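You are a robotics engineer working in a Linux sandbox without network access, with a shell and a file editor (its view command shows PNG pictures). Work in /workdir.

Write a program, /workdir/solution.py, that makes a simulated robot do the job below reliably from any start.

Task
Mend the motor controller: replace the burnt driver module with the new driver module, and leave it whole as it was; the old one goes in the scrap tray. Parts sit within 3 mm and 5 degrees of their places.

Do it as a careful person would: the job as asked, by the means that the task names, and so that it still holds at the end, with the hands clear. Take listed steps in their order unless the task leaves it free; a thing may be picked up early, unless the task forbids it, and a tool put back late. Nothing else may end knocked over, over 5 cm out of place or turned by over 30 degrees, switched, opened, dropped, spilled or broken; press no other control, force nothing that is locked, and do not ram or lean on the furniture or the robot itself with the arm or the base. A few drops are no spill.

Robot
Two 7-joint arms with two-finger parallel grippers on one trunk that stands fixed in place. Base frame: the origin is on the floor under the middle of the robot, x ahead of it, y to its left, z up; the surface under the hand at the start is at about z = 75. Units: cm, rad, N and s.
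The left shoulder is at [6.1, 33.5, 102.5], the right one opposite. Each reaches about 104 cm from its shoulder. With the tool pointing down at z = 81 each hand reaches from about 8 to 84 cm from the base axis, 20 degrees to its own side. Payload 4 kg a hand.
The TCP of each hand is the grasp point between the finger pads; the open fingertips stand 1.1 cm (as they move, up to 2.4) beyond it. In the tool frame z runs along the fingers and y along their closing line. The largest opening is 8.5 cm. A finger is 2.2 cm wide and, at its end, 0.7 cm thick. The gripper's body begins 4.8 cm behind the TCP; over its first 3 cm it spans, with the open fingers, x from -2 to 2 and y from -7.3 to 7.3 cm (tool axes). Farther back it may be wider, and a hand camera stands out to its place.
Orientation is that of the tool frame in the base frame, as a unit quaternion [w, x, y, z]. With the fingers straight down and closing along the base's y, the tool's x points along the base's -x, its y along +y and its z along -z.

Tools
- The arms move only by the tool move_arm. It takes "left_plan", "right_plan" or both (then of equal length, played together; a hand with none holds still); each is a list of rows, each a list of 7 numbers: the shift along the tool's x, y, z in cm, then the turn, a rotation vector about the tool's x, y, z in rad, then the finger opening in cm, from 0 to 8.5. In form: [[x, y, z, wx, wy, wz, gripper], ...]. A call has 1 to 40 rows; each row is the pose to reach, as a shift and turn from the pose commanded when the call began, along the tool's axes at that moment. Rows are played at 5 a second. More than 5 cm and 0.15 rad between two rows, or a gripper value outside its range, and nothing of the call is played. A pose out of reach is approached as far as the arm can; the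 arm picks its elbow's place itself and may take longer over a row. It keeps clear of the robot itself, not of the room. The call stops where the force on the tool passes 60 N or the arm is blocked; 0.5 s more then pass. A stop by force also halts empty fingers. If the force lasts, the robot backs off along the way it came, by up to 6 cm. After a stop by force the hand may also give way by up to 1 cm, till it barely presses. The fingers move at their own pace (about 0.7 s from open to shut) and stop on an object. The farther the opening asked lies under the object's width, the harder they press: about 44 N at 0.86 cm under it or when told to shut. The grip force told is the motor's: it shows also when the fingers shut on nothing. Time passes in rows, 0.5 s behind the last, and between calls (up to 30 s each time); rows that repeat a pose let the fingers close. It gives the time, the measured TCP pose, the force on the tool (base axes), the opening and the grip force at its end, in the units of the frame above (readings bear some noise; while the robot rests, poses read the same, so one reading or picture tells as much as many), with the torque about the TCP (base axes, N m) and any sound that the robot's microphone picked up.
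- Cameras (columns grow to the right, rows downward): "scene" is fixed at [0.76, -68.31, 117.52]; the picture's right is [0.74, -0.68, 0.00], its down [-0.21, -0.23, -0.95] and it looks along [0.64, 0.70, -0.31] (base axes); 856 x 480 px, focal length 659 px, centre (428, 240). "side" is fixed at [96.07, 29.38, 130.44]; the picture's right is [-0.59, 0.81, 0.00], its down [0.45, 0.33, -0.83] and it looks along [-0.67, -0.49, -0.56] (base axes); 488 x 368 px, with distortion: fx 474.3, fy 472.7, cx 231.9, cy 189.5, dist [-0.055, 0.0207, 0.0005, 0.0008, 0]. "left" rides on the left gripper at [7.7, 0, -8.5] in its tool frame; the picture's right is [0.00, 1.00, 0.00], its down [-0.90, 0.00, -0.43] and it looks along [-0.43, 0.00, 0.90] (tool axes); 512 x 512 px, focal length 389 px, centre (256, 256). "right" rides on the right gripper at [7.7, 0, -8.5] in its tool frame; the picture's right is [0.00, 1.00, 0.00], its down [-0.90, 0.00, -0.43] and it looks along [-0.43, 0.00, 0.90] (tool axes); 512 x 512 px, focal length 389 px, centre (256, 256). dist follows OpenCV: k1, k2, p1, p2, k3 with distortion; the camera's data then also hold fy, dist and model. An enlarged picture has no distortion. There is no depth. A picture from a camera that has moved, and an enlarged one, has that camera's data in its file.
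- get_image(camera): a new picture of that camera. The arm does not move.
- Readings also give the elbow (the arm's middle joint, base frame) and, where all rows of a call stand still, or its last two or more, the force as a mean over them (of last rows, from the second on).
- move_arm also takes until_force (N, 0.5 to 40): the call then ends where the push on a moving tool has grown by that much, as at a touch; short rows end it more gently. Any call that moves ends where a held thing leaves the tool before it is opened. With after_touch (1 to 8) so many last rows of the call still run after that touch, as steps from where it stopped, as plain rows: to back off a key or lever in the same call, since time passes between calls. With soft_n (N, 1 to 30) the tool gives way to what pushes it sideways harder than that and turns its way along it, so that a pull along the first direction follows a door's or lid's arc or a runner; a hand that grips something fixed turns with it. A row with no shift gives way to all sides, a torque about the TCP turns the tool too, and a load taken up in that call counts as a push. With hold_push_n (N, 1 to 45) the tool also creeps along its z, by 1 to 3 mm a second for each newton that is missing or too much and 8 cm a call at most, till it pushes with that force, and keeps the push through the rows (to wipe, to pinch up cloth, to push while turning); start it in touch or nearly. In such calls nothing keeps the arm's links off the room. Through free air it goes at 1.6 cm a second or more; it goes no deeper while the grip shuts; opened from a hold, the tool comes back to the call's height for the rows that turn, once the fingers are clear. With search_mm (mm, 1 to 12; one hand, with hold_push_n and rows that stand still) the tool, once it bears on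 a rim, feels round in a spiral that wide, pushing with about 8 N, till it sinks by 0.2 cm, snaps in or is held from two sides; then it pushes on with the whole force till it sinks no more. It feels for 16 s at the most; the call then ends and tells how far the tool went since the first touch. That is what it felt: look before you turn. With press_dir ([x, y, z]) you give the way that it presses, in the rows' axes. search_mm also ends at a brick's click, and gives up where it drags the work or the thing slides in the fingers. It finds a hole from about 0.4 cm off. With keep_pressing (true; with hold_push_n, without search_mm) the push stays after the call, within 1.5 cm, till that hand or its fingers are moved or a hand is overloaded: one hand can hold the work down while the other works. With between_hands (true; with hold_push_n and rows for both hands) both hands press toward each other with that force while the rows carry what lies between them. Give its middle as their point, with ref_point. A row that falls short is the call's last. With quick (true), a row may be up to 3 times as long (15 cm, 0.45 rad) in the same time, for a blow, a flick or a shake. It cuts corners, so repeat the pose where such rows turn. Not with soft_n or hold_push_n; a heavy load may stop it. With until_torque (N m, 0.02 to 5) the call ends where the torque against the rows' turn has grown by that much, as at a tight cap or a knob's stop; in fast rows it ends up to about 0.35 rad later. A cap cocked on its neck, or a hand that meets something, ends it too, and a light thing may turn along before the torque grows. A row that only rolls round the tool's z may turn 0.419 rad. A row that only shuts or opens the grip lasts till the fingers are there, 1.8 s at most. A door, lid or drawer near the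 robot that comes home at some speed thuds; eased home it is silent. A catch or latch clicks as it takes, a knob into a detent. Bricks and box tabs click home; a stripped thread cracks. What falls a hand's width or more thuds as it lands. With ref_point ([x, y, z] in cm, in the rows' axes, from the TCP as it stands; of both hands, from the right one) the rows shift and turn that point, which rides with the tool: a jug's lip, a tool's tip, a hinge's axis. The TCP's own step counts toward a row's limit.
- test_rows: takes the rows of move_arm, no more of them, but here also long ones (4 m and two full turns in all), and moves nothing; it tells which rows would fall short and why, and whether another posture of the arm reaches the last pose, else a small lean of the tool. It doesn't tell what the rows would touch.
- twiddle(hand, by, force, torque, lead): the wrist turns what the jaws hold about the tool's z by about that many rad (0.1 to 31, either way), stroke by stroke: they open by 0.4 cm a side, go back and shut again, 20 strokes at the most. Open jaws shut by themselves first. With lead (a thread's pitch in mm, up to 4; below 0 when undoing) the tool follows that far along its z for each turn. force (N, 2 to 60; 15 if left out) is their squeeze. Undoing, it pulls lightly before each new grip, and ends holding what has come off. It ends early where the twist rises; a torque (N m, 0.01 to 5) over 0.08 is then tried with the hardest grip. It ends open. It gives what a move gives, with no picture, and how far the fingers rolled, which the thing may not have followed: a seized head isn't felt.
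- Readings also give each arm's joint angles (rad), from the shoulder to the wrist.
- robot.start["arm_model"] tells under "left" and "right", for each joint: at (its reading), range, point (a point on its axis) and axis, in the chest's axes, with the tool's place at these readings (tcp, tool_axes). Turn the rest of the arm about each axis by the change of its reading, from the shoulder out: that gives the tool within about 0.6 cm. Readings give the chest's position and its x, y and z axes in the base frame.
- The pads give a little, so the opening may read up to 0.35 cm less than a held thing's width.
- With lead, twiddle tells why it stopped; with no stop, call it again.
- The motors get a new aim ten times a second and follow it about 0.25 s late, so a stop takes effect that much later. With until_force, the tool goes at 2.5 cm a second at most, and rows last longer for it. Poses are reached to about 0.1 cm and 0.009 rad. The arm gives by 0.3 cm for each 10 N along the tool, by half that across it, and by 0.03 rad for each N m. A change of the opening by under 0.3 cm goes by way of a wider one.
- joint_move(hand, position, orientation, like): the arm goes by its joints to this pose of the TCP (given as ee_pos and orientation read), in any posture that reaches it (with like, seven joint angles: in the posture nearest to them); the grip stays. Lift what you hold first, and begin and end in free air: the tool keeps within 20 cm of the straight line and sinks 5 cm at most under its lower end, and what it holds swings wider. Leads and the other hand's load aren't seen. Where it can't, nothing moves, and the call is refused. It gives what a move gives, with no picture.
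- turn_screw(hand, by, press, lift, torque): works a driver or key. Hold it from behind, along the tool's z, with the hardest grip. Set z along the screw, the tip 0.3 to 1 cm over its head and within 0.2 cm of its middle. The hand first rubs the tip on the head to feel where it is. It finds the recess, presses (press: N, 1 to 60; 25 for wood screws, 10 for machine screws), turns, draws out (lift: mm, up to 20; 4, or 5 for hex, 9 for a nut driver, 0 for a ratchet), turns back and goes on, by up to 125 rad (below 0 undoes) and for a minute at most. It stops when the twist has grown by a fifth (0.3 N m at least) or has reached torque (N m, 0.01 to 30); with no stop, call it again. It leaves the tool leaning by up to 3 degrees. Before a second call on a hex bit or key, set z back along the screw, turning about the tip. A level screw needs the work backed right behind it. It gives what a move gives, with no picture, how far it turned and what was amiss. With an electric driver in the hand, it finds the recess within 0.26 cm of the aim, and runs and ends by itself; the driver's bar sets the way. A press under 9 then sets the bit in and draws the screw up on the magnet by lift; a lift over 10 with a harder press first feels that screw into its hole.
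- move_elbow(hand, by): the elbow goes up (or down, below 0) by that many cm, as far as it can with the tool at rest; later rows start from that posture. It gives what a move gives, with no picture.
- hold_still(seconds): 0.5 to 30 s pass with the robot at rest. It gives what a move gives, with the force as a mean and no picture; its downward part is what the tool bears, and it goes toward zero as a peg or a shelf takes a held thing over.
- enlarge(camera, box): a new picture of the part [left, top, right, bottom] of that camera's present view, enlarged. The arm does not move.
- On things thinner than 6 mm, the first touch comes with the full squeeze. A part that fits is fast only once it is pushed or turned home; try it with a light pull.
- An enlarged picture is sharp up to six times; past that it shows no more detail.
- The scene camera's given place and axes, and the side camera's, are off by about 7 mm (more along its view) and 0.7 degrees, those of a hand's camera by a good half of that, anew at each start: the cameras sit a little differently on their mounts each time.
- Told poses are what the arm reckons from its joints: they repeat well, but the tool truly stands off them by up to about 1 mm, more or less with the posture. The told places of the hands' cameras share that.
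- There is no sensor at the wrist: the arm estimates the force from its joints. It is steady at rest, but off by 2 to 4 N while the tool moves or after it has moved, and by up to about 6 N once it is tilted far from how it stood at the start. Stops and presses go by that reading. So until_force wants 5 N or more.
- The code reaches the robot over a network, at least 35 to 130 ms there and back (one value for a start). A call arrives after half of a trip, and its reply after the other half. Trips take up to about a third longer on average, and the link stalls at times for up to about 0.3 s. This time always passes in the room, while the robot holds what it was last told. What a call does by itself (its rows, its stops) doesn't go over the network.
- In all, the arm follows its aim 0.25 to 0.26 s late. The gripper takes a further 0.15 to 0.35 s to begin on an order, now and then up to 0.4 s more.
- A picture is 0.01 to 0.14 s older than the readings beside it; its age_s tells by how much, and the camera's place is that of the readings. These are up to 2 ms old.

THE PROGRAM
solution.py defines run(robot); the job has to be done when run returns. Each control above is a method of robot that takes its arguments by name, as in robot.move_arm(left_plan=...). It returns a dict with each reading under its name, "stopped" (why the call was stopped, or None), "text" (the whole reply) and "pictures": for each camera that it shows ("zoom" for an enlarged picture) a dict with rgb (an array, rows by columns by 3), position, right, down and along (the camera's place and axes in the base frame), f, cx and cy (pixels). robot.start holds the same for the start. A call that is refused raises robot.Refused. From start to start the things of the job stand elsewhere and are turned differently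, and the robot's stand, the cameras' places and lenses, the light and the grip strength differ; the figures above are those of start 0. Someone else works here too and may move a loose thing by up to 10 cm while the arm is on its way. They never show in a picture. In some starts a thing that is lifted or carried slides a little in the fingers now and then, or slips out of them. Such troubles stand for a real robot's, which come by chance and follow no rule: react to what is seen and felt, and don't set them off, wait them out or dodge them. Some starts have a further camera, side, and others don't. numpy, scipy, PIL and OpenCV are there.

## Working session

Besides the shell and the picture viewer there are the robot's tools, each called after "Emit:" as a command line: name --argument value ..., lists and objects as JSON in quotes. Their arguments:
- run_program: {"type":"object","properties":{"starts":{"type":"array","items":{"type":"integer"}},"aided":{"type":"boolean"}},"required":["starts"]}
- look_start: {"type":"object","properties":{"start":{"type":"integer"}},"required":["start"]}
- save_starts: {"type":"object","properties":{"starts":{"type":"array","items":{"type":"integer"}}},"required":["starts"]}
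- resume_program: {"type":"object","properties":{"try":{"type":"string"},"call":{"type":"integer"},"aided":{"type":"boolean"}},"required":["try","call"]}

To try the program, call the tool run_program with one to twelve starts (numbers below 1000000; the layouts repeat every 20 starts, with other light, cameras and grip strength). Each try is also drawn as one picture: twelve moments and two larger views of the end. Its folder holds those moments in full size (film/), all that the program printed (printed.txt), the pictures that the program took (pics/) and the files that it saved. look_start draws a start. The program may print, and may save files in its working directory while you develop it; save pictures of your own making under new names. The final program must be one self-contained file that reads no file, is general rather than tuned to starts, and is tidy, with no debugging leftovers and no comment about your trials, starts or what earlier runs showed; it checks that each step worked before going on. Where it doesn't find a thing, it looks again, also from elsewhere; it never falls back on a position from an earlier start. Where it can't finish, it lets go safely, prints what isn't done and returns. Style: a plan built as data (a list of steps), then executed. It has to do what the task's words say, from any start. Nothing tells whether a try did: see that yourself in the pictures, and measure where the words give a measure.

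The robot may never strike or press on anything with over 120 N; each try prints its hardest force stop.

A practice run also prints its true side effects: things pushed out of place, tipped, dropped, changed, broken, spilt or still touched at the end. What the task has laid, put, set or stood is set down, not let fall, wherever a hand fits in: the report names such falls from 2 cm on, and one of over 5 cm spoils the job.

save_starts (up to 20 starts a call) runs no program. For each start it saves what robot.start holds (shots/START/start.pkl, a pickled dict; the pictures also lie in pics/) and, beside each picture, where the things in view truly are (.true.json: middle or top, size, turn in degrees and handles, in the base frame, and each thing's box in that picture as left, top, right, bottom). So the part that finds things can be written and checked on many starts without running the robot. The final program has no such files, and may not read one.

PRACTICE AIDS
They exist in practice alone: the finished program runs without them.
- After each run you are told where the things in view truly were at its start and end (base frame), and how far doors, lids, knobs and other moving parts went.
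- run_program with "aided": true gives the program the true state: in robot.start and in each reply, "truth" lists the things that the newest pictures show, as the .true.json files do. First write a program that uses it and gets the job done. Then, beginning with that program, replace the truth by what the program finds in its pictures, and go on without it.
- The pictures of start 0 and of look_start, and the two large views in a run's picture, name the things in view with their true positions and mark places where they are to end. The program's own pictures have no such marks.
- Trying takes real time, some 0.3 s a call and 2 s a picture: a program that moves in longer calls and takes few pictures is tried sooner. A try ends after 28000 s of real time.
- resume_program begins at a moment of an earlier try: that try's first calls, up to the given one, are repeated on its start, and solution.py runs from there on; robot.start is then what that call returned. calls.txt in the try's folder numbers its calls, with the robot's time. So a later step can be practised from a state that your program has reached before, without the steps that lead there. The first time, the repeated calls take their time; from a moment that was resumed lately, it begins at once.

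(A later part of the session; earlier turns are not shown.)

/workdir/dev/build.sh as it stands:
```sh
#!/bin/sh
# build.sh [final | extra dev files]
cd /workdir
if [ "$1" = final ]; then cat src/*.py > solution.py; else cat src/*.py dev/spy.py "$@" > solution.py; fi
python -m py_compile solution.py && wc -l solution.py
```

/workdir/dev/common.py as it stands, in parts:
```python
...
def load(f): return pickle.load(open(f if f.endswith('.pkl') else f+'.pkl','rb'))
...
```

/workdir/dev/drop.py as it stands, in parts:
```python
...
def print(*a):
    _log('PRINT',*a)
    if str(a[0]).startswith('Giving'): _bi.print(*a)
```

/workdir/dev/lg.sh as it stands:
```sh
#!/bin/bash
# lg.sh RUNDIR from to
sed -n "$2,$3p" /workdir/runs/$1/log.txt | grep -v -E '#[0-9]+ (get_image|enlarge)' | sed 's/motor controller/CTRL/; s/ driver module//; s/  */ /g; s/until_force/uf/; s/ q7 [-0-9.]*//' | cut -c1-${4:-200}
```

Emit:
run_program --starts '[5,11,12,17,18,19]' --aided true

```text
start 5: the program ran to its end; ended at 501 s after 192 calls; force stops 0; side effects: none; picture: runs/013_start5/film.png
truly, at the start (base frame, cm): heat sink middle [51.5, -1.5, 79.7], turned -90.0 degrees; new driver module middle [40.6, -9.8, 75.9], turned -106.0 degrees; clear guard middle [51.5, -1.5, 79.1], turned -90.0 degrees; burnt driver module middle [51.5, -1.5, 77.8], turned -90.0 degrees; scrap top [46.3, 14.3, 75.4], turned -115.0 degrees; module pad middle [52.0, -15.0, 75.3], turned -90.0 degrees; scrap tray middle [46.3, 14.3, 76.0], turned -115.0 degrees; magnifying glass middle [72.0, 20.0, 75.9], turned -160.0 degrees; motor controller middle [51.5, -1.5, 77.5], turned -90.0 degrees; controller board middle [72.0, -30.0, 75.8], turned -83.0 degrees; solder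 wire dispenser middle [63.5, -42.8, 75.8], turned 2.0 degrees; cross screwdriver middle [74.0, -11.5, 76.5], turned -175.0 degrees; debug plug middle [66.0, 47.0, 76.2], turned -90.0 degrees; sensor board middle [72.0, -43.0, 75.6], turned -96.0 degrees; antistatic brush middle [82.2, -19.0, 75.6], turned -172.0 degrees; knurled nut middle [72.0, 47.0, 75.7], turned -90.0 degrees
truly, at the end (base frame, cm): heat sink middle [43.6, -24.5, 76.6], turned -87.0 degrees; new driver module middle [40.6, -9.8, 75.9], turned -106.0 degrees; clear guard middle [47.6, -14.3, 77.7], turned -44.0 degrees; burnt driver module middle [51.5, -1.5, 77.8], turned -90.0 degrees; scrap top [46.3, 14.3, 75.4], turned -115.0 degrees; solder wire dispenser middle [63.5, -42.8, 75.8], turned 2.0 degrees; scrap tray middle [46.3, 14.3, 76.0], turned -115.0 degrees; debug plug middle [66.0, 47.0, 76.2], turned -90.0 degrees; module pad middle [52.0, -15.0, 75.3], turned -90.0 degrees
truly, parts that move: extractor rotor turns from 0 (shut) to 360 (open) degrees: 0 at the start, 0 to 0 on the way, 0 at the end; fume extractor switch turns from -12 (shut) to 12 (open) degrees: -12 at the start, -12 to -12 on the way, -12 at the end
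Giving up: it failed time after time.

start 11: the program ran to its end; ended at 1168 s after 367 calls; force stops 0; side effects: mc hood on the floor; picture: runs/013_start11/film.png
truly, at the start (base frame, cm): heat sink middle [46.5, -6.5, 79.7], turned -90.0 degrees; new driver module middle [58.1, -9.1, 75.9], turned -82.0 degrees; clear guard middle [46.5, -6.5, 79.1], turned -90.0 degrees; burnt driver module middle [46.5, -6.5, 77.8], turned -90.0 degrees; scrap top [44.9, 12.2, 75.4], turned -98.0 degrees; module pad middle [47.0, -20.0, 75.3], turned -90.0 degrees; scrap tray middle [44.9, 12.2, 76.0], turned -98.0 degrees; motor controller middle [46.5, -6.5, 77.5], turned -90.0 degrees; controller board middle [67.0, -35.0, 75.8], turned -83.0 degrees; cross screwdriver middle [69.0, -16.5, 76.5], turned -175.0 degrees; magnifying glass middle [67.0, 15.0, 75.9], turned -160.0 degrees; solder wire dispenser middle [58.5, -47.8, 75.8], turned 2.0 degrees; antistatic brush middle [77.2, -24.0, 75.6], turned -172.0 degrees; sensor board middle [67.0, -48.0, 75.6], turned -96.0 degrees
truly, at the end (base frame, cm): heat sink middle [46.5, -6.5, 79.7], turned -90.0 degrees; new driver module middle [58.1, -9.1, 75.9], turned -82.0 degrees; clear guard middle [57.4, -8.7, 2.8], turned 20.0 degrees; burnt driver module middle [46.5, -6.5, 77.8], turned -90.0 degrees; scrap top [44.9, 12.2, 75.4], turned -98.0 degrees; black needle probe middle [60.9, 48.6, 78.3], turned -90.0 degrees; yellow needle probe middle [60.9, 52.2, 78.3], turned -90.0 degrees; debug plug middle [61.0, 42.0, 76.2], turned -90.0 degrees; module pad middle [47.0, -20.0, 75.3], turned -90.0 degrees; solder wire dispenser middle [58.5, -47.8, 75.8], turned 2.0 degrees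; red needle probe middle [60.9, 55.8, 78.3], turned -90.0 degrees; green needle probe middle [65.1, 48.6, 78.3], turned -90.0 degrees; yellow needle probe middle [65.1, 52.2, 78.3], turned -90.0 degrees; white needle probe middle [60.9, 59.4, 78.3], turned -90.0 degrees; probe holder middle [63.0, 54.0, 76.9], turned -90.0 degrees; red needle probe middle [65.1, 55.8, 78.3], turned -90.0 degrees
truly, parts that move: extractor rotor turns from 0 (shut) to 360 (open) degrees: 0 at the start, 0 to 0 on the way, 0 at the end
Giving up: it failed time after time.

start 12: the program crashed; ended at 331 s after 124 calls; force stops 0; side effects: none; picture: runs/013_start12/film.png
truly, at the start (base frame, cm): heat sink middle [46.5, -6.5, 79.7], turned -90.0 degrees; new driver module middle [58.6, -8.5, 75.9], turned -175.0 degrees; clear guard middle [46.5, -6.5, 79.1], turned -90.0 degrees; burnt driver module middle [46.5, -6.5, 77.8], turned -90.0 degrees; scrap top [47.1, 8.7, 75.4], turned -107.0 degrees; module pad middle [47.0, -20.0, 75.3], turned -90.0 degrees; scrap tray middle [47.1, 8.7, 76.0], turned -107.0 degrees; motor controller middle [46.5, -6.5, 77.5], turned -90.0 degrees; controller board middle [67.0, -35.0, 75.8], turned -83.0 degrees; solder wire dispenser middle [58.5, -47.8, 75.8], turned 2.0 degrees; magnifying glass middle [67.0, 15.0, 75.9], turned -160.0 degrees; cross screwdriver middle [69.0, -16.5, 76.5], turned -175.0 degrees; sensor board middle [67.0, -48.0, 75.6], turned -96.0 degrees; antistatic brush middle [77.2, -24.0, 75.6], turned -172.0 degrees
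truly, at the end (base frame, cm): heat sink middle [46.5, -6.5, 79.7], turned -90.0 degrees; new driver module middle [58.6, -8.5, 75.9], turned -175.0 degrees; clear guard middle [51.8, -30.1, 77.2], turned -34.0 degrees; burnt driver module middle [46.5, -6.5, 77.8], turned -90.0 degrees; scrap top [47.1, 8.7, 75.4], turned -107.0 degrees; controller board middle [67.0, -35.0, 75.8], turned -83.0 degrees; module pad middle [47.0, -20.0, 75.3], turned -90.0 degrees; solder wire dispenser middle [58.5, -47.8, 75.8], turned 2.0 degrees; sensor board middle [67.0, -48.0, 75.6], turned -96.0 degrees; cross screwdriver middle [69.0, -16.5, 76.5], turned -175.0 degrees; antistatic brush middle [77.2, -24.0, 75.6], turned -172.0 degrees; motor controller middle [46.5, -6.5, 77.5], turned -90.0 degrees; debug plug middle [61.0, 42.0, 76.2], turned -90.0 degrees; soldering iron stand middle [80.5, -59.0, 77.9], turned 180.0 degrees; knurled nut middle [67.0, 42.0, 75.7], turned -90.0 degrees; scrap tray middle [47.1, 8.7, 76.0], turned -107.0 degrees
truly, parts that move: extractor rotor turns from 0 (shut) to 360 (open) degrees: 0 at the start, 0 to 0 on the way, 0 at the end
Giving up: it failed time after time.
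Traceback (most recent call last):
  File "solution.py", line 1405, in run
    try: _run(_Spy(robot))
         ~~~~^^^^^^^^^^^^^
  File "solution.py", line 1332, in run
    job.finish()
    ~~~~~~~~~~^^
  File "solution.py", line 1397, in g
    _log(n.upper(),*[getattr(x,'name',x) for x in a if isinstance(x,(str,Thing,Arm))]); r=f(s,*a)
                                                                                          ~^^^^^^
  File "solution.py", line 1316, in finish
    self.park(self.arm)
    ~~~~~~~~~^^^^^^^^^^
  File "solution.py", line 974, in park
    arm.travel(aside, self.bench.level + 20, BRISK)
    ~~~~~~~~~~^^^^^^^^^^^^^^^^^^^^^^^^^^^^^^^^^^^^^
  File "solution.py", line 775, in travel
    raise Trouble(f"the {self.name} hand was stopped on its way")
<run_path>.Trouble: the right hand was stopped on its way

start 17: the program ran to its end; ended at 172 s after 86 calls; force stops 0; side effects: none; picture: runs/013_start17/film.png
truly, at the start (base frame, cm): heat sink middle [46.5, -6.5, 79.7], turned -90.0 degrees; new driver module middle [65.8, -3.6, 75.9], turned 67.0 degrees; clear guard middle [46.5, -6.5, 79.1], turned -90.0 degrees; burnt driver module middle [46.5, -6.5, 77.8], turned -90.0 degrees; scrap top [38.6, 9.1, 75.4], turned -68.0 degrees; module pad middle [47.0, -20.0, 75.3], turned -90.0 degrees; scrap tray middle [38.6, 9.1, 76.0], turned -68.0 degrees; motor controller middle [46.5, -6.5, 77.5], turned -90.0 degrees; controller board middle [67.0, -35.0, 75.8], turned -83.0 degrees; cross screwdriver middle [69.0, -16.5, 76.5], turned -175.0 degrees; magnifying glass middle [67.0, 15.0, 75.9], turned -160.0 degrees; solder wire dispenser middle [58.5, -47.8, 75.8], turned 2.0 degrees; antistatic brush middle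 [77.2, -24.0, 75.6], turned -172.0 degrees; sensor board middle [67.0, -48.0, 75.6], turned -96.0 degrees; debug plug middle [61.0, 42.0, 76.2], turned -90.0 degrees
truly, at the end (base frame, cm): heat sink middle [46.5, -6.6, 79.7], turned -90.0 degrees; new driver module middle [65.8, -3.6, 75.9], turned 67.0 degrees; clear guard middle [42.6, -20.2, 77.7], turned -171.0 degrees; burnt driver module middle [46.5, -6.5, 77.8], turned -90.0 degrees; scrap top [38.6, 9.1, 75.4], turned -69.0 degrees; black needle probe middle [60.9, 48.6, 78.3], turned -90.0 degrees; yellow needle probe middle [60.9, 52.2, 78.3], turned -90.0 degrees; debug plug middle [61.0, 42.0, 76.2], turned -90.0 degrees; module pad middle [47.0, -20.0, 75.3], turned -90.0 degrees; solder wire dispenser middle [58.5, -47.8, 75.8], turned 2.0 degrees; probe holder middle [63.0, 54.0, 76.9], turned -90.0 degrees; knurled nut middle [67.0, 42.0, 75.7], turned -90.0 degrees; controller board middle [67.0, -35.0, 75.8], turned -83.0 degrees; scrap tray middle [38.6, 9.1, 76.0], turned -69.0 degrees; sensor board middle [67.0, -48.0, 75.6], turned -96.0 degrees; motor controller middle [46.5, -6.5, 77.5], turned -90.0 degrees
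Giving up: it failed time after time.

start 18: the program ran to its end; ended at 1032 s after 459 calls; force stops 0; side effects: none; picture: runs/013_start18/film.png
truly, at the start (base frame, cm): heat sink middle [46.5, 8.5, 79.7], turned -90.0 degrees; new driver module middle [60.9, 13.0, 75.9], turned 29.0 degrees; clear guard middle [46.5, 8.5, 79.1], turned -90.0 degrees; burnt driver module middle [46.5, 8.5, 77.8], turned -90.0 degrees; scrap top [46.9, 26.4, 75.4], turned -85.0 degrees; module pad middle [47.0, -5.0, 75.3], turned -90.0 degrees; motor controller middle [46.5, 8.5, 77.5], turned -90.0 degrees; scrap tray middle [46.9, 26.4, 76.0], turned -85.0 degrees; cross screwdriver middle [69.0, -1.5, 76.5], turned -175.0 degrees; controller board middle [67.0, -20.0, 75.8], turned -83.0 degrees; magnifying glass middle [67.0, 30.0, 75.9], turned -160.0 degrees; antistatic brush middle [77.2, -9.0, 75.6], turned -172.0 degrees; solder wire dispenser middle [58.5, -32.8, 75.8], turned 2.0 degrees; sensor board middle [67.0, -33.0, 75.6], turned -96.0 degrees
truly, at the end (base frame, cm): heat sink middle [46.4, 8.5, 79.7], turned -90.0 degrees; new driver module middle [46.4, 8.5, 77.8], turned -90.0 degrees; clear guard middle [46.4, 8.5, 79.1], turned -90.0 degrees; burnt driver module middle [48.2, 26.6, 76.3], turned -85.0 degrees; scrap top [46.9, 26.4, 75.4], turned -85.0 degrees; scrap tray middle [46.9, 26.4, 76.0], turned -85.0 degrees; solder wire dispenser middle [58.5, -32.8, 75.8], turned 2.0 degrees; debug plug middle [61.0, 57.0, 76.2], turned -90.0 degrees; magnifying glass middle [67.0, 30.0, 75.9], turned -160.0 degrees; sensor board middle [67.0, -33.0, 75.6], turned -96.0 degrees; motor controller middle [46.4, 8.5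, 77.5], turned -90.0 degrees
truly, parts that move: extractor rotor turns from 0 (shut) to 360 (open) degrees: 0 at the start, 0 to 0 on the way, 0 at the end; fume extractor switch turns from -12 (shut) to 12 (open) degrees: -12 at the start, -12 to -12 on the way, -12 at the end

start 19: the program crashed; ended at 899 s after 390 calls; force stops 0; side effects: mc new on the floor; picture: runs/013_start19/film.png
truly, at the start (base frame, cm): heat sink middle [51.5, -1.5, 79.7], turned -90.0 degrees; new driver module middle [44.4, -16.9, 75.9], turned -87.0 degrees; clear guard middle [51.5, -1.5, 79.1], turned -90.0 degrees; burnt driver module middle [51.5, -1.5, 77.8], turned -90.0 degrees; scrap top [50.0, 17.2, 75.4], turned -76.0 degrees; module pad middle [52.0, -15.0, 75.3], turned -90.0 degrees; scrap tray middle [50.0, 17.2, 76.0], turned -76.0 degrees; motor controller middle [51.5, -1.5, 77.5], turned -90.0 degrees; controller board middle [72.0, -30.0, 75.8], turned -83.0 degrees; solder wire dispenser middle [63.5, -42.8, 75.8], turned 2.0 degrees; cross screwdriver middle [74.0, -11.5, 76.5], turned -175.0 degrees; magnifying glass middle [72.0, 20.0, 75.9], turned -160.0 degrees; sensor board middle [72.0, -43.0, 75.6], turned -96.0 degrees; antistatic brush middle [82.2, -19.0, 75.6], turned -172.0 degrees
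truly, at the end (base frame, cm): heat sink middle [48.5, -26.0, 76.0], turned -59.0 degrees; new driver module middle [17.3, 21.3, 0.9], turned -83.0 degrees; clear guard middle [59.0, -25.2, 77.2], turned 90.0 degrees; burnt driver module middle [42.8, -9.9, 75.9], turned -59.0 degrees; scrap top [50.0, 17.1, 75.4], turned -76.0 degrees; module pad middle [52.0, -15.0, 75.3], turned -90.0 degrees; motor controller middle [51.4, -1.5, 77.5], turned -90.0 degrees; scrap tray middle [50.0, 17.1, 76.0], turned -76.0 degrees; cross screwdriver middle [73.9, -10.7, 76.5], turned -167.0 degrees; controller board middle [72.0, -30.0, 75.8], turned -83.0 degrees; black needle probe middle [65.9, 53.6, 78.3], turned -90.0 degrees; yellow needle probe middle [65.9, 57.2, 78.3], turned -90.0 degrees; antistatic brush middle [82.2, -19.0, 75.6], turned -172.0 degrees; magnifying glass middle [72.0, 20.0, 75.9], turned -160.0 degrees; solder wire dispenser middle [63.5, -42.8, 75.8], turned 2.0 degrees; red needle probe middle [65.9, 60.8, 78.3], turned -90.0 degrees
truly, parts that move: extractor rotor turns from 0 (shut) to 360 (open) degrees: 0 at the start, 0 to 0 on the way, 0 at the end
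Giving up: it failed time after time.
Traceback (most recent call last):
  File "solution.py", line 1405, in run
    try: _run(_Spy(robot))
         ~~~~^^^^^^^^^^^^^
  File "solution.py", line 1332, in run
    job.finish()
    ~~~~~~~~~~^^
  File "solution.py", line 1397, in g
    _log(n.upper(),*[getattr(x,'name',x) for x in a if isinstance(x,(str,Thing,Arm))]); r=f(s,*a)
                                                                                          ~^^^^^^
  File "solution.py", line 1316, in finish
    self.park(self.arm)
    ~~~~~~~~~^^^^^^^^^^
  File "solution.py", line 974, in park
    arm.travel(aside, self.bench.level + 20, BRISK)
    ~~~~~~~~~~^^^^^^^^^^^^^^^^^^^^^^^^^^^^^^^^^^^^^
  File "solution.py", line 775, in travel
    raise Trouble(f"the {self.name} hand was stopped on its way")
<run_path>.Trouble: the right hand was stopped on its way
```

```bash
cd /workdir; cat > dev/ev.sh <<'E'
#!/bin/bash
# ev.sh RUNDIR [n]: events
grep -n -E "PRINT|grasp (left|right)" /workdir/runs/$1/log.txt | grep -v "again: dropped" | sed 's/PRINT //; s/Trying again/!/; s/ driver module//; s/  */ /g' | awk '{k=$0; sub(/^[0-9]*:/,"",k); if(k==p){n++}else{if(n)print "   (+" n " more)"; print; n=0}; p=k}' | cut -c1-140 | head -${2:-40}
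E
chmod +x dev/ev.sh; for s in 5 11 12 17 19; do echo == $s; dev/ev.sh 013_start$s 16; done
```

```text
== 5
32: grasp right 5.6 True [0.00 -0.00 3.68 y-180.0 t180.0]
49:DROP clear guard share 0.46 [47.9, -14.3, 77.7] 5 hand [ 44.66 -16.37 87.95]
73:Done: the clear guard aside on the bench.
80: grasp right 3.2 True [-0.00 -0.00 3.04 y-180.0 t180.0]
100:DROP heat sink share 0.91 [60.3, -19.6, 76.0] 180 hand [ 64.05 -23.73 86.31]
127: grasp right 7.2 False [0.00 1.06 -0.03 y-90.0 t60.0]
131:!: the fingers met something on their way to the heat sink.
147: grasp right 3.2 False [-1.00 0.00 -0.86 y180.0 t30.0]
201: grasp right 3.2 False [-1.72 -0.00 -0.42 y-0.0 t60.0]
206:!: the heat sink is no longer between the fingers.
222: grasp right 3.2 False [0.51 0.00 -1.12 y0.0 t15.0]
261: grasp right 7.2 False [-0.01 -1.06 -0.04 y90.0 t60.0]
264:!: the right hand was stopped on its way.
280: grasp right 7.2 False [0.00 0.82 -0.21 y90.0 t30.0]
299:!: the right hand was stopped on its way.
   (+7 more)
== 11
32: grasp right 5.6 True [0.00 0.00 3.68 y-180.0 t180.0]
55:DROP clear guard share 0.99 [57.4, -8.7, 2.8] 90 hand [ 37.32 -35.09 86.49]
116:!: the clear guard is nowhere to be seen.
   (+1 more)
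190:!: the right hand was stopped on its way.
228:!: the clear guard is nowhere to be seen.
   (+2 more)
365:!: the right hand was stopped on its way.
   (+1 more)
455:!: the clear guard is nowhere to be seen.
480:!: the right hand was stopped on its way.
520:!: the clear guard is nowhere to be seen.
550:!: the right hand was stopped on its way.
590:!: the clear guard is nowhere to be seen.
593:Giving up: it failed time after time.
594:Not done: the clear guard aside on the bench.
== 12
32: grasp right 5.6 True [-0.00 0.00 3.68 y180.0 t180.0]
52:DROP clear guard share 0.42 [36.9, -20.7, 77.8] 90 hand [ 41.61 -21.71 85.51]
78: grasp right 4.5 False [-1.31 -2.26 2.25 y150.0 t90.0]
83:!: the clear guard is no longer between the fingers.
98: grasp right 4.5 False [3.96 2.29 2.25 y120.0 t90.0]
138: grasp right 5.6 False [0.89 0.00 3.79 y0.0 t150.0]
141:!: the right hand was stopped on its way.
155: grasp right 5.6 False [3.19 0.00 4.09 y180.0 t120.0]
172:!: the right hand was stopped on its way.
   (+9 more)
237:Giving up: it failed time after time.
238:Not done: the clear guard aside on the bench.
239:Not done: the heat sink aside on the bench.
240:Not done: the burnt into the scrap tray.
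241:Not done: the new onto its seat.
242:Not done: the heat sink onto its seat.
== 17
32: grasp right 5.6 True [0.00 0.00 3.68 y180.0 t180.0]
49:DROP clear guard share 0.03 [33.0, 1.5, 78.5] 165 hand [ 44.5 -13.03 88.41]
74: grasp right 5.6 False [-1.67 0.00 0.58 y180.0 t45.0]
91:!: the right hand was stopped on its way.
   (+12 more)
169:Giving up: it failed time after time.
170:Not done: the clear guard aside on the bench.
171:Not done: the heat sink aside on the bench.
172:Not done: the burnt into the scrap tray.
173:Not done: the new onto its seat.
174:Not done: the heat sink onto its seat.
175:Not done: the clear guard onto its seat.
== 19
32: grasp right 5.6 True [0.00 0.00 3.68 y-180.0 t180.0]
50:DROP clear guard share 0.03 [67.0, -9.4, 77.9] 172 hand [53.25 -7.87 87.48]
79: grasp right 5.6 False [3.19 -0.00 0.41 y-180.0 t60.0]
118: grasp right 5.6 False [0.89 0.00 3.79 y-0.0 t150.0]
150:Done: the clear guard aside on the bench.
157: grasp right 3.2 True [0.00 0.00 3.04 y180.0 t180.0]
176:DROP heat sink share 0.09 [49.4, -6.8, 79.1] 13 hand [50.46 -9.78 87.18]
206: grasp right 4.2 False [0.00 -0.00 2.92 y90.0 t180.0]
240:Done: the heat sink aside on the bench.
247: grasp left 3.0 True [-0.00 -0.00 3.06 y0.0 t180.0]
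286:DROP burnt share 0.25 [38.0, 4.9, 75.9] 0 hand [50.74 9.11 85.59]
312: grasp left 3.0 True [0.00 -0.00 3.06 y-180.0 t180.0]
377:Done: the burnt into the scrap tray.
385: grasp left 3.0 True [0.00 0.00 3.06 y0.0 t180.0]
407:DROP new share 0.74 [17.3, 21.3, 0.9] 0 hand [52.09 -0.15 86.94]
638:!: the new is nowhere to be seen.
```

```bash
cd /workdir && dev/lg.sh 013_start17 84 100 330; echo; dev/lg.sh 013_start12 138 141 300;  dev/lg.sh 013_start12 166 177 300; echo; dev/lg.sh 013_start19 400 407 200
```

```text
 #50 r 6 [-0.49 -0.06 -0.87 -0. 0. 0. 4.6 ] {'uf': 30} -> [34.19, 1.48, 81.48] F [0.0, 1.8, -0.2] gap 5.61 t 123.8 
 * clear guard [33.0, 1.5, 79.5] -173.0 165
PUT_ON_BENCH
 #51 r 4 [-2.82 -0.36 -4.93 -0. 0. 0. 4.6 ] -> [34.23, 1.5, 87.21] F [0.0, 1.8, -1.4] gap 5.61 t 125.3 
 * clear guard [33.0, 1.5, 85.2] -173.0 165
 #52 r 17 [-2.42 31.4 -0.85 -0.06 1.3 -0.06 4.6 ] -> [36.35, -20.81, 87.21] F [0.4, -1.1, -0.3] gap 5.61 t 128.3 
 * clear guard [37.3, -20.5, 85.0] -173.0 112
PRINT Trying again: the right hand was stopped on its way.
RECOVER
 #53 r 3 [0. 0. 0. 0. 0. 0. 4.6] -> [36.37, -20.81, 87.19] F [0.7, -0.8, -0.5] gap 5.61 t 129.4 
 #54 r 2 [ 0.65 -0.04 -1.53 -0. 0. 0. 4.6 ] -> [36.43, -20.78, 88.88] F [-1.1, -0.4, 0.7] gap 5.61 t 130.4 
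 * clear guard [37.4, -20.5, 86.7] -173.0 112
ADVANCE clear guard aside on the bench
PUT_ON_BENCH
 #55 r 6 [-0.71 9.06 -0.49 -0.02 0.38 -0.02 4.6 ] -> [36.51, -21.8, 88.88] F [-0.3, -1.3, 1.5] gap 5.61 t 132.1 
 * clear guard [37.6, -21.5, 86.7] -173.0 110
PRINT Trying again: the right hand was stopped on its way.

 grasp right 5.6 False [0.89 0.00 3.79 y0.0 t150.0]
 #81 r 17 [ 0.77 -0. -0.02 -0.46 0.42 1.59 7.2 ] -> [53.25, -29.78, 89.04] F [1.0, 0.2, -0.9] gap 7.19 t 229.2 
 #82 r 16 [-0.03 -0.67 -0.04 -1.05 0.4 1.02 7.2 ] -> [53.0, -29.49, 89.07] F [-1.0, 0.4, -2.7] gap 7.19 t 232.9 
PRINT Trying again: the right hand was stopped on its way.
 * clear guard [54.0, -30.1, 80.5] -98.0 90
PUT_ON_BENCH
 #98 r 4 [-2.82 0.01 -4.93 -0. -0. -0. 4.6 ] -> [52.34, -29.4, 89.41] F [0.9, -1.5, -0.8] gap 5.61 t 286.9 
 * clear guard [54.0, -30.1, 86.2] -95.0 90
 #99 r 14 [-0.54 -1.88 0.32 0. 1.57 0. 4.6 ] -> [52.13, -31.12, 89.41] F [0.7, -2.9, -0.6] gap 5.61 t 290.1 
 * clear guard [49.5, -30.1, 87.0] -23.0 11
PRINT Trying again: the right hand was stopped on its way.
RECOVER
 #100 r 3 [0. 0. 0. 0. 0. 0. 4.6] -> [52.13, -31.1, 89.36] F [0.4, -2.9, -1.0] gap 5.61 t 291.2 
ADVANCE clear guard aside on the bench
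PUT_ON_BENCH
 #101 r 6 [-4.13 0.41 -1.42 -0.3 0.19 0.21 4.6 ] -> [52.42, -31.15, 89.28] F [-0.1, -2.5, -1.7] gap 5.61 t 292.0 

 * new [49.6, -5.7, 84.8] -85.0 4
 #215 l 4 [-5.21 -2.95 -0.31 0. 0. 0. 5.5 ] -> [52.08, -0.17, 86.98] F [-2.1, 0.4, -1.3] gap 5.47 t 485.1 
 * new [23.3, 14.9, 29.5] -125.0 105
 #216 l 3 [0. 0. 0. 0. 0. 0. 5.5] -> [52.09, -0.15, 86.94] F [-0.2, -0.6, -0.5] gap 5.47 t 486.4 
 >> heard: thud
 * new [17.3, 21.3, 0.9] -83.0 0
 #217 l 3 [0. 0. 0. 0. 0. 0. 2.] -> [52.09, -0.15, 86.94] F [0.0, 0.5, 0.5] gap 2.0 t 488.1 
PRINT DROP new share 0.74 [17.3, 21.3, 0.9] 0 hand [52.09 -0.15 86.94]
```

```bash
cd /workdir && for l in 190 365 480 550; do sed -n "$((l-3)),$((l-1))p" runs/013_start11/log.txt | grep '#' | grep -v get_image| sed 's/  */ /g' | cut -c1-260; done; echo; tail -22 runs/013_start12/log.txt | grep '#' | sed 's/  */ /g'| cut -c1-260 | tail -3;  tail -22 runs/013_start19/log.txt | grep '#' | sed 's/  */ /g'| cut -c1-260 | tail -3
cat > solution.py <<'E'
import numpy as np
def run(robot):
    m=robot.start['arm_model']['right']
    print({k:np.round(v,2).tolist() for k,v in m.items()})
    for rows in ([[0,0,10,0,0,0,8]],[[0,0,10,0,0,0,8],[0,0,10,0,1.1,0,8],[0,0,15,0,1.1,0,8]],[[0,0,10,0,-1.1,0,8],[0,0,15,0,-1.1,0,8]],[[0,0,0,0,0,2,8],[0,0,0,0,0,4,8]],[[0,0,0,0,0,-2,8],[0,0,0,0,0,-4,8]],[[0,0,0,0,0,-1.5,8],[0,0,0,0,0,-3,8],[0,0,0,0,0,2.28,8]]):
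        r=robot.test_rows(right_plan=rows); print({k:v for k,v in r.items() if k!='pictures'})
E
```

```text
 #115 r 12 [11.58 2.34 23.31 -0.1 -0.16 1.19 8.5 ] -> [19.1, -29.99, 94.34] F [1.1, 1.5, 2.2] gap 8.49 q7 1.386 t 343.4 
 #225 r 13 [11.63 4.06 23.32 -0.11 -0.15 1.27 8.5 ] -> [18.14, -29.14, 93.14] F [0.4, 0.6, 0.0] gap 8.49 q7 1.758 t 683.4 
 #297 r 12 [11.66 2.69 23.26 -0.1 -0.15 1.2 8.5 ] -> [19.17, -29.88, 94.41] F [1.6, 1.5, 0.8] gap 8.49 q7 1.372 t 925.0 
 #339 r 11 [11.81 1.45 23.48 -0.1 -0.16 1.1 8.5 ] -> [18.77, -29.32, 93.83] F [1.3, -0.6, -0.1] gap 8.49 q7 1.454 t 1066.8 

 #123 r 3 [0. 0. 0. 0. 0. 0. 8.5] -> [54.31, -31.85, 87.0] F [0.3, 0.8, 0.1] gap 8.51 q7 2.478 t 330.2 
 #124 r 4 [ 6.27 0.22 -4.95 -0. -0. -0. 8.5 ] -> [54.32, -31.95, 89.23] F [-0.5, 0.4, 1.8] gap 8.51 q7 2.457 t 331.0 
 #389 r 3 [0. 0. 0. 0. 0. 0. 8.5] -> [41.94, -10.32, 85.91] F [-2.4, 1.6, 0.2] gap 8.51 q7 -0.204 t 897.9 
 #390 r 4 [ 7.34 -0.06 -5.4 -0. 0. -0. 8.5 ] -> [41.82, -10.45, 86.93] F [-1.6, 2.1, -0.3] gap 8.51 q7 -0.206 t 898.7 
```

Emit:
run_program --starts '[15]' --aided true

```text
start 15: the program crashed; ended at 0 s after 0 calls; force stops 0; side effects: none; picture: runs/014_start15/film.png
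truly, at the start (base frame, cm): heat sink middle [61.5, -6.5, 79.7], turned -90.0 degrees; new driver module middle [70.6, -9.5, 75.9], turned -164.0 degrees; clear guard middle [61.5, -6.5, 79.1], turned -90.0 degrees; burnt driver module middle [61.5, -6.5, 77.8], turned -90.0 degrees; scrap top [57.0, 8.2, 75.4], turned -75.0 degrees; module pad middle [62.0, -20.0, 75.3], turned -90.0 degrees; motor controller middle [61.5, -6.5, 77.5], turned -90.0 degrees; scrap tray middle [57.0, 8.2, 76.0], turned -75.0 degrees; solder wire dispenser middle [73.6, -47.7, 75.8], turned 2.0 degrees; controller board middle [82.0, -35.0, 75.8], turned -83.0 degrees; cross screwdriver middle [84.0, -16.5, 76.5], turned -175.0 degrees; sensor board middle [82.0, -48.0, 75.6], turned -96.0 degrees
truly, at the end (base frame, cm): heat sink middle [61.5, -6.5, 79.7], turned -90.0 degrees; new driver module middle [70.6, -9.5, 75.9], turned -164.0 degrees; clear guard middle [61.5, -6.5, 79.1], turned -90.0 degrees; burnt driver module middle [61.5, -6.5, 77.8], turned -90.0 degrees; scrap top [57.0, 8.2, 75.4], turned -75.0 degrees; module pad middle [62.0, -20.0, 75.3], turned -90.0 degrees; motor controller middle [61.5, -6.5, 77.5], turned -90.0 degrees; scrap tray middle [57.0, 8.2, 76.0], turned -75.0 degrees; solder wire dispenser middle [73.6, -47.7, 75.8], turned 2.0 degrees; controller board middle [82.0, -35.0, 75.8], turned -83.0 degrees; cross screwdriver middle [84.0, -16.5, 76.5], turned -175.0 degrees; sensor board middle [82.0, -48.0, 75.6], turned -96.0 degrees
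Traceback (most recent call last):
  File "solution.py", line 4, in run
    print({k:np.round(v,2).tolist() for k,v in m.items()})
             ~~~~~~~~^^^^^
numpy._core._exceptions._UFuncOutputCastingError: Cannot cast ufunc 'multiply' output from dtype('float64') to dtype('bool') with casting rule 'same_kind'
```

```bash
cd /workdir && sed -i 's/    print({k:np.round.*//' solution.py && python -c "
import pickle;S=pickle.load(open('shots/15/start.pkl','rb'));print(S['arm_model']['right'],S['right_ee_pos'],S['right_joint angles'])"
```

```text
{'at': [-0.45099, 0.58922, -0.95644, 1.48737, 0.48799, 1.31842, 2.59356], 'range': [[-3.05433, 3.05433], [-2.19911, 2.19911], [-3.05433, 3.05433], [0.03491, 2.53073], [-3.05433, 3.05433], [-2.04204, 2.04204], [-3.05433, 3.05433]], 'point': [[6.0, -33.0, -12.84], [5.77, -33.48, 0.0], [16.01, -39.15, 17.49], [26.3, -43.73, 35.27], [43.3, -32.69, 30.35], [52.04, -27.33, 27.7], [52.03, -27.32, 10.96]], 'axis': [[0.0, 0.0, 1.0], [0.4358, 0.9, 0.0], [-0.5002, 0.2422, -0.8314], [-0.3602, 0.8149, 0.4541], [-0.8264, -0.5046, 0.2499], [-0.5211, 0.8535, 0.0002], [0.0002, -0.0001, 1.0]], 'slides': [False, False, False, False, False, False, False], 'tcp': [52.03, -27.31, -3.25], 'tool_axes': [[-1.0, -0.0001, 0.0002], [-0.0001, 1.0, 0.0001], [-0.0002, 0.0001, -1.0]]} [52.03, -27.33, 99.24] [-0.45, 0.59, -0.956, 1.487, 0.489, 1.318, 2.594]
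```

Emit:
run_program --starts '[15]' --aided true

```text
start 15: the program ran to its end; ended at 0 s after 6 calls; force stops 0; side effects: none; picture: runs/015_start15/film.png
truly, at the start (base frame, cm): heat sink middle [61.5, -6.5, 79.7], turned -90.0 degrees; new driver module middle [70.6, -9.5, 75.9], turned -164.0 degrees; clear guard middle [61.5, -6.5, 79.1], turned -90.0 degrees; burnt driver module middle [61.5, -6.5, 77.8], turned -90.0 degrees; scrap top [57.0, 8.2, 75.4], turned -75.0 degrees; module pad middle [62.0, -20.0, 75.3], turned -90.0 degrees; motor controller middle [61.5, -6.5, 77.5], turned -90.0 degrees; scrap tray middle [57.0, 8.2, 76.0], turned -75.0 degrees; solder wire dispenser middle [73.6, -47.7, 75.8], turned 2.0 degrees; controller board middle [82.0, -35.0, 75.8], turned -83.0 degrees; cross screwdriver middle [84.0, -16.5, 76.5], turned -175.0 degrees; sensor board middle [82.0, -48.0, 75.6], turned -96.0 degrees
truly, at the end (base frame, cm): heat sink middle [61.5, -6.5, 79.7], turned -90.0 degrees; new driver module middle [70.6, -9.5, 75.9], turned -164.0 degrees; clear guard middle [61.5, -6.5, 79.1], turned -90.0 degrees; burnt driver module middle [61.5, -6.5, 77.8], turned -90.0 degrees; scrap top [57.0, 8.2, 75.4], turned -75.0 degrees; module pad middle [62.0, -20.0, 75.3], turned -90.0 degrees; motor controller middle [61.5, -6.5, 77.5], turned -90.0 degrees; scrap tray middle [57.0, 8.2, 76.0], turned -75.0 degrees; solder wire dispenser middle [73.6, -47.7, 75.8], turned 2.0 degrees; controller board middle [82.0, -35.0, 75.8], turned -83.0 degrees; cross screwdriver middle [84.0, -16.5, 76.5], turned -175.0 degrees; sensor board middle [82.0, -48.0, 75.6], turned -96.0 degrees
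'foot_top_z': [74.7, 76.9]}, {'name': 'controller board', 'centre': [82.0, -35.0, 75.8], 'size': [9.4, 8.0, 1.7], 'yaw': -83.0, 'tilt': 0, 'foot_top_z': [75.0, 76.7]}, {'name': 'cross screwdriver', 'centre': [84.0, -16.5, 76.5], 'size': [20.4, 3.4, 3.1], 'yaw': -175.0, 'tilt': 0, 'foot_top_z': [75.0, 78.1], 'handles': [[89.6, -16.0, 76.5]]}, {'name': 'sensor board', 'centre': [82.0, -48.0, 75.6], 'size': [6.6, 8.0, 1.3], 'yaw': -96.0, 'tilt': 0, 'foot_top_z': [75.0, 76.3]}]}
{'stopped': None, 'text': 'right hand would fall short: row 1, 2, 3 (row 1: joint 6, 7 at its end (1 is at the shoulder); short by 0.1 cm and 0.419 rad; another posture of the arm reaches the last pose)', 'right hand would fall short': 'row 1, 2, 3 (row 1: joint 6, 7 at its end (1 is at the shoulder); short by 0.1 cm and 0.419 rad; another posture of the arm reaches the last pose)', 'truth': [{'name': 'heat sink', 'centre': [61.5, -6.5, 79.7], 'size': [7.2, 3.2, 2.1], 'yaw': -90.0, 'tilt': 0, 'foot_top_z': [78.7, 80.8]}, {'name': 'new driver module', 'centre': [70.6, -9.5, 75.9], 'size': [4.0, 3.0, 1.8], 'yaw': -164.0, 'tilt': 0, 'foot_top_z': [75.0, 76.7]}, {'name': 'clear guard', 'centre': [61.5, -6.5, 79.1], 'size': [9.0, 5.6, 4.5], 'yaw': -90.0, 'tilt': 0, 'foot_top_z': [76.9, 81.4]}, {'name': 'burnt driver module', 'centre': [61.5, -6.5, 77.8], 'size': [4.0, 3.0, 1.8], 'yaw': -90.0, 'tilt': 0, 'foot_top_z': [76.9, 78.7]}, {'name': 'scrap', 'top': [57.0, 8.2, 75.4], 'size': [7.9, 9.4], 'yaw': -75.0}, {'name': 'module pad', 'centre': [62.0, -20.0, 75.3], 'size': [5.0, 5.0, 0.6], 'yaw': -90.0, 'tilt': 0, 'foot_top_z': [75.0, 75.6]}, {'name': 'motor controller', 'centre': [61.5, -6.5, 77.5], 'size': [15.0, 10.0, 5.0], 'yaw': -90.0, 'tilt': 0, 'foot_top_z': [75.0, 80.0]}, {'name': 'scrap tray', 'centre':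 [57.0, 8.2, 76.0], 'size': [8.5, 10.0, 2.0], 'yaw': -75.0, 'tilt': 0, 'foot_top_z': [75.0, 77.0]}, {'name': 'solder wire dispenser', 'centre': [73.6, -47.7, 75.8], 'size': [1.6, 1.6, 12.5], 'yaw': 2.0, 'tilt': 90, 'foot_top_z': [74.7, 76.9]}, {'name': 'controller board', 'centre': [82.0, -35.0, 75.8], 'size': [9.4, 8.0, 1.7], 'yaw': -83.0, 'tilt': 0, 'foot_top_z': [75.0, 76.7]}, {'name': 'cross screwdriver', 'centre': [84.0, -16.5, 76.5], 'size': [20.4, 3.4, 3.1], 'yaw': -175.0, 'tilt': 0, 'foot_top_z': [75.0, 78.1], 'handles': [[89.6, -16.0, 76.5]]}, {'name': 'sensor board', 'centre': [82.0, -48.0, 75.6], 'size': [6.6, 8.0, 1.3], 'yaw': -96.0, 'tilt': 0, 'foot_top_z': [75.0, 76.3]}]}
```

```bash
cd /workdir && sed "s/, 'truth'.*//" runs/015_start15/printed.txt | cut -c1-420; dev/build.sh final
```

```text
{'stopped': None, 'text': 'every row is in reach', 'every row is in reach': ''
{'stopped': None, 'text': 'right hand would fall short: row 2, 3 (row 2: joint 6 at its end (1 is at the shoulder); short by 0.0 cm and 0.332 rad; no clear posture reaches the last pose from here; it does with the tool turned by [0.175, -0.367, -0.332] rad about the base axes)', 'right hand would fall short': 'row 2, 3 (row 2: joint 6 at its end (1 is at the shoulder); short by 0.0 cm and 0.332 rad; no clear posture 
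{'stopped': None, 'text': 'right hand would fall short: row 1, 2 (row 1: joint 4 at its end (1 is at the shoulder); short by 1.7 cm and 0.192 rad; no clear posture reaches the last pose from here; it does with the tool turned by [-0.122, 0.0, -0.227] rad about the base axes)', 'right hand would fall short': 'row 1, 2 (row 1: joint 4 at its end (1 is at the shoulder); short by 1.7 cm and 0.192 rad; no clear posture re
{'stopped': None, 'text': 'every row is in reach', 'every row is in reach': ''
{'stopped': None, 'text': 'right hand would fall short: row 1, 2 (row 1: joint 6, 7 at its end (1 is at the shoulder); short by 0.1 cm and 0.925 rad; another posture of the arm reaches the last pose)', 'right hand would fall short': 'row 1, 2 (row 1: joint 6, 7 at its end (1 is at the shoulder); short by 0.1 cm and 0.925 rad; another posture of the arm reaches the last pose)'
{'stopped': None, 'text': 'right hand would fall short: row 1, 2, 3 (row 1: joint 6, 7 at its end (1 is at the shoulder); short by 0.1 cm and 0.419 rad; another posture of the arm reaches the last pose)', 'right hand would fall short': 'row 1, 2, 3 (row 1: joint 6, 7 at its end (1 is at the shoulder); short by 0.1 cm and 0.419 rad; another posture of the arm reaches the last pose)'
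1332 solution.py
```

```bash
cd /workdir && dev/ev.sh 013_start18 40; dev/lg.sh 013_start5 126 131 190; dev/lg.sh 013_start5 147 206 170 | grep -v -E ' r (2|3) \['; dev/lg.sh 013_start12 70 83 170
```

```text
34: grasp right 5.6 True [0.00 0.00 3.68 y-180.0 t180.0]
54:DROP clear guard share 0.32 [30.9, -3.0, 77.2] 180 hand [40.89 -3.54 87.07]
74: grasp right 5.6 False [-0.89 0.00 0.71 y180.0 t30.0]
114: grasp right 5.6 False [-3.19 0.00 4.09 y0.0 t120.0]
147:Done: the clear guard aside on the bench.
154: grasp right 3.2 True [0.00 0.00 3.04 y-180.0 t180.0]
173:DROP heat sink share 0.52 [53.8, -2.0, 76.6] 90 hand [55. -6.09 86.15]
204: grasp right 4.2 False [-0.00 -1.62 2.74 y90.0 t120.0]
230:!: something lies under the heat sink.
260:Done: the heat sink aside on the bench.
267: grasp left 3.0 True [0.00 0.00 3.06 y0.0 t180.0]
306:DROP burnt share 0.29 [58.3, 10.0, 76.5] 90 hand [46.6 19.71 85.5 ]
371: grasp left 4.0 False [0.00 1.03 3.18 y90.0 t150.0]
375:!: the fingers met something on their way to the burnt.
392: grasp left 4.0 False [0.00 1.03 3.18 y90.0 t150.0]
430:Done: the burnt into the scrap tray.
438: grasp left 3.0 True [0.00 0.00 3.06 y-0.0 t180.0]
459:DROP new share 0.00 [59.7, 8.3, 75.9] 0 hand [55.83 11.5 86.97]
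496: grasp left 3.0 True [0.00 -0.00 3.06 y0.0 t180.0]
537:Done: the new onto its seat.
545: grasp right 3.2 True [0.00 0.00 3.04 y-180.0 t180.0]
553:!: the heat sink is no longer between the fingers.
571: grasp right 3.2 True [-0.00 0.00 3.04 y-180.0 t180.0]
590:DROP heat sink share 0.29 [52.9, -2.4, 76.9] 14 hand [51.62 -0.42 86.51]
621: grasp right 3.2 True [0.00 -0.00 3.04 y-180.0 t180.0]
658:Done: the heat sink onto its seat.
665: grasp left 5.6 True [0.00 0.00 3.68 y-180.0 t180.0]
685:DROP clear guard share 0.32 [42.6, -6.5, 78.2] 84 hand [43.38 -1.37 88.24]
710: grasp left 4.5 False [-1.31 2.26 2.25 y-150.0 t90.0]
749: grasp left 5.6 False [-3.19 0.00 4.09 y0.0 t120.0]
782: grasp left 5.6 True [0.00 -0.00 3.68 y-0.0 t180.0]
816:Done: the clear guard onto its seat.
CHOOSE_GRASP heat sink aside on the bench
 grasp right 7.2 False [0.00 1.06 -0.03 y-90.0 t60.0]
 #71 r 16 [ 0.54 -0.15 -0.04 -0.41 0.45 1.46 8.5 ] -> [59.77, -19.62, 87.06] F [-1.5, 0.1, 1.5] gap 8.47 t 182.5 
 #72 r 15 [-0.06 -0.48 -0.08 -0.95 0.41 0.93 8.5 ] -> [59.24, -19.6, 87.06] F [-1.4, 0.6, 1.8] gap 8.47 t 186.1 
 #73 r 26 [-8.51 0.01 5.06 -0. 0. -0. 8.5 ] {'uf': 7.0} -> [59.26, -19.66, 80.25] F [-1.9, 2.0, 3.3] gap 8.47 t 190.6 stopped in row 20 (right hand): the force on the tool changed by as much
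PRINT Trying again: the fingers met something on their way to the heat sink.
 grasp right 3.2 False [-1.00 0.00 -0.86 y180.0 t30.0]
 #82 r 13 [ 0.52 0.84 -0.1 0.26 -0.47 0.99 4.8 ] -> [60.31, -18.61, 87.04] F [-0.1, 1.2, -0.4] gap 4.79 t 224.6 
 #83 r 24 [ 4.45 0.1 7.82 -0. -0. 0. 4.8 ] {'uf': 7.0} -> [60.33, -18.6, 78.08] F [0.1, -0.1, 1.0] gap 4.79 t 230.1 
 fit in follow heat sink score 0.99 moved 0.04 0.009
 #89 r 9 [-0.95 0. -1.64 0. 0. 0. 2.2 ] {'uf': 30} -> [60.37, -18.59, 79.9] F [-0.4, 0.8, -0.1] gap 3.18 t 237.5 
 * heat sink [60.4, -19.5, 77.9] -90.0 180
PUT_ON_BENCH
 #90 r 4 [-2.4 0.01 -4.15 0. -0. 0. 2.2 ] -> [60.36, -18.61, 84.67] F [-1.2, 0.4, -0.9] gap 3.18 t 239.0 
 * heat sink [60.4, -19.6, 82.7] -90.0 180
 #91 r 14 [-8.11 -8.35 4.66 0. 1.57 0. 2.2 ] -> [52.1, -28.07, 84.71] F [-0.1, -1.2, -0.6] gap 3.18 t 242.4 
 * heat sink [52.1, -26.1, 83.7] 5.0 90
 * heat sink [52.1, -26.1, 83.7] -3.0 90
 fit_held heat sink v092 score 0.95 [52.15 -27.25 83.75 y40.8 t90.0] moved 0.06 0.003 err [ 0.04 -0.1 0.05] y43.8 (t90)
 #93 r 11 [-3.07 -0.12 1.91 -0. -0. 0. 2.2 ] {'uf': 7.0} -> [52.0, -27.89, 81.04] F [-1.8, -1.1, 1.2] gap 3.18 t 245.6 
 * heat sink [52.0, -25.9, 80.1] 76.0 90
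 fit_held heat sink v094 score 0.93 [52.02 -27.06 80.11 y105.2 t89.6] moved 0.00 0.000 err [ 0.02 -0.11 0.01] y29.2 (t90)
 #95 r 26 [-2.59 -0. 1.47 -0. 0. -0. 2.2 ] {'uf': 7.0} -> [51.96, -27.89, 79.59] F [-2.6, -0.6, 1.7] gap 3.18 t 249.7 stopped in row 16 (right hand): the force on the too
 * heat sink [51.9, -25.9, 78.6] 79.0 90
 * heat sink [52.2, -21.7, 76.0] -87.0 180
 * clear guard [47.6, -14.3, 77.7] -44.0 5
 #97 r 5 [ 6.64 -0. -3.79 -0. 0. 0. 4.8 ] -> [51.99, -27.94, 87.28] F [-1.0, -1.0, -1.2] gap 4.79 t 252.9 
ADVANCE heat sink aside on the bench
 #99 r 10 [ 0.89 0.04 1.63 -0. -1.05 0. 8.5 ] -> [52.04, -26.0, 87.24] F [0.1, -0.1, 1.1] gap 8.5 t 257.4 
 fit_flat heat sink ['v100', 'v101'] score 0.26 [50.48 -26.17 78.63 y-1.8 t0.0] moved 1.83 0.031 err [-1.72 -4.47 3.68] y85.2 (t180)
 fit_tumbled heat sink ['v100', 'v101'] score 0.56 [54.59 -26.24 74.79 y90.9 t95.8] moved 4.70 2.202 err [ 1.35 -4.54 -1.32] y-2.1 (t180)
 #102 r 9 [-0. -0.06 -0. 0. 0. -0.99 8.5 ] -> [51.98, -26.01, 87.22] F [-1.1, -0.5, 0.2] gap 8.5 t 267.5 
 fit_tumbled heat sink ['v100', 'v101', 'v103', 'v104'] score 0.38 [50.24 -27.41 77.57 y89.7 t92.8] moved 2.10 2.080 err [-0.91 -5.72 1.52] y-3.3 (t180)
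 #105 r 8 [ -3.07 0.73 -20.82 0.01 0.18 -0.12 8.5 ] -> [55.02, -27.06, 107.94] F [-0.6, -1.1, 0.5] gap 8.5 t 282.7 
 cand heat sink v106 [('[52.17 -21.71 75.03 y93.1 t0.1]', 1.13)]
 #107 r 11 [ 1.14 3.59 21.29 -0.1 -0.16 1.11 8.5 ] -> [52.11, -21.76, 87.24] F [-0.2, -0.2, 0.7] gap 8.5 t 287.1 
 fit_flat heat sink ['v108', 'v109'] score 0.39 [52.19 -22.05 75.03 y93.0 t0.1] moved 0.34 0.001 err [-0.01 -0.35 0.08] y0.0 (t180)
 fit_tumbled heat sink ['v108', 'v109'] score 0.86 [52.18 -21.75 76.95 y92.8 t178.4] moved 1.92 3.138 err [-0.01 -0.08 -0.1 ] y-0.2 (t180)
 #110 r 10 [ 0.06 0.03 0.04 0. -0. -1.1 8.5 ] -> [52.13, -21.65, 87.19] F [-2.1, 0.7, 1.2] gap 8.5 t 295.6 
 fit_tumbled heat sink ['v108', 'v109', 'v111', 'v112'] score 0.90 [52.19 -21.70 77.11 y92.7 t179.6] moved 2.08 3.135 err [-0.01 -0.01 0.06] y-0.3 (t180)
 stands_out 0.99
CHOOSE_GRASP heat sink aside on the bench
 grasp right 3.2 False [-1.72 -0.00 -0.42 y-0.0 t60.0]
 #113 r 18 [-0.91 -1.52 0.17 -0.55 0.95 0.95 4.8 ] -> [52.28, -23.43, 87.06] F [0.0, -0.5, -0.4] gap 4.79 t 311.6 
 #114 r 25 [-8.23 0.03 4.81 -0. 0. 0. 4.8 ] {'uf': 7.0} -> [52.23, -23.44, 77.47] F [-1.1, -0.8, -0.4] gap 4.79 t 317.2 
 fit in follow heat sink score 0.98 moved 0.75 0.167
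PRINT Trying again: the heat sink is no longer between the fingers.
 fit_flat clear guard ['v041', 'v042'] score 0.38 [37.17 -21.72 74.98 y67.6 t0.0] moved 0.85 0.035 err [ 0.27 -1.02 -0.57] y-1.4 (t90)
 fit_tumbled clear guard ['v041', 'v042'] score 0.78 [39.01 -21.47 77.93 y68.6 t90.5] moved 3.42 1.579 err [0.01 0.05 0.11] y-0.4 (t90)
 #43 r 12 [ 0.01 -0.1 -0.06 0. 0. -1.37 8.5 ] -> [37.29, -21.01, 87.0] F [-0.2, -1.1, 1.3] gap 8.51 t 89.2 
 fit_tumbled clear guard ['v041', 'v042', 'v044', 'v045'] score 0.77 [39.01 -21.51 77.83 y68.5 t90.0] moved 3.35 1.571 err [0.02 0.02 0.03] y-0.5 (t90)
CHOOSE_GRASP clear guard aside on the bench
 grasp right 4.5 False [-1.31 -2.26 2.25 y150.0 t90.0]
 #46 r 19 [ 0.17 1.5 -0. 0.45 -0.38 1.7 6.1 ] -> [37.42, -19.39, 87.04] F [1.9, -1.5, 0.8] gap 6.11 t 116.7 
 #47 r 19 [3.41 0. 6.05 0. 0. 0.01 6.1 ] {'uf': 7.0} -> [37.4, -19.59, 80.03] F [1.6, -1.7, 0.6] gap 6.11 t 121.1 
 fit in follow clear guard score 0.45 moved 0.14 0.039
PRINT Trying again: the clear guard is no longer between the fingers.
```

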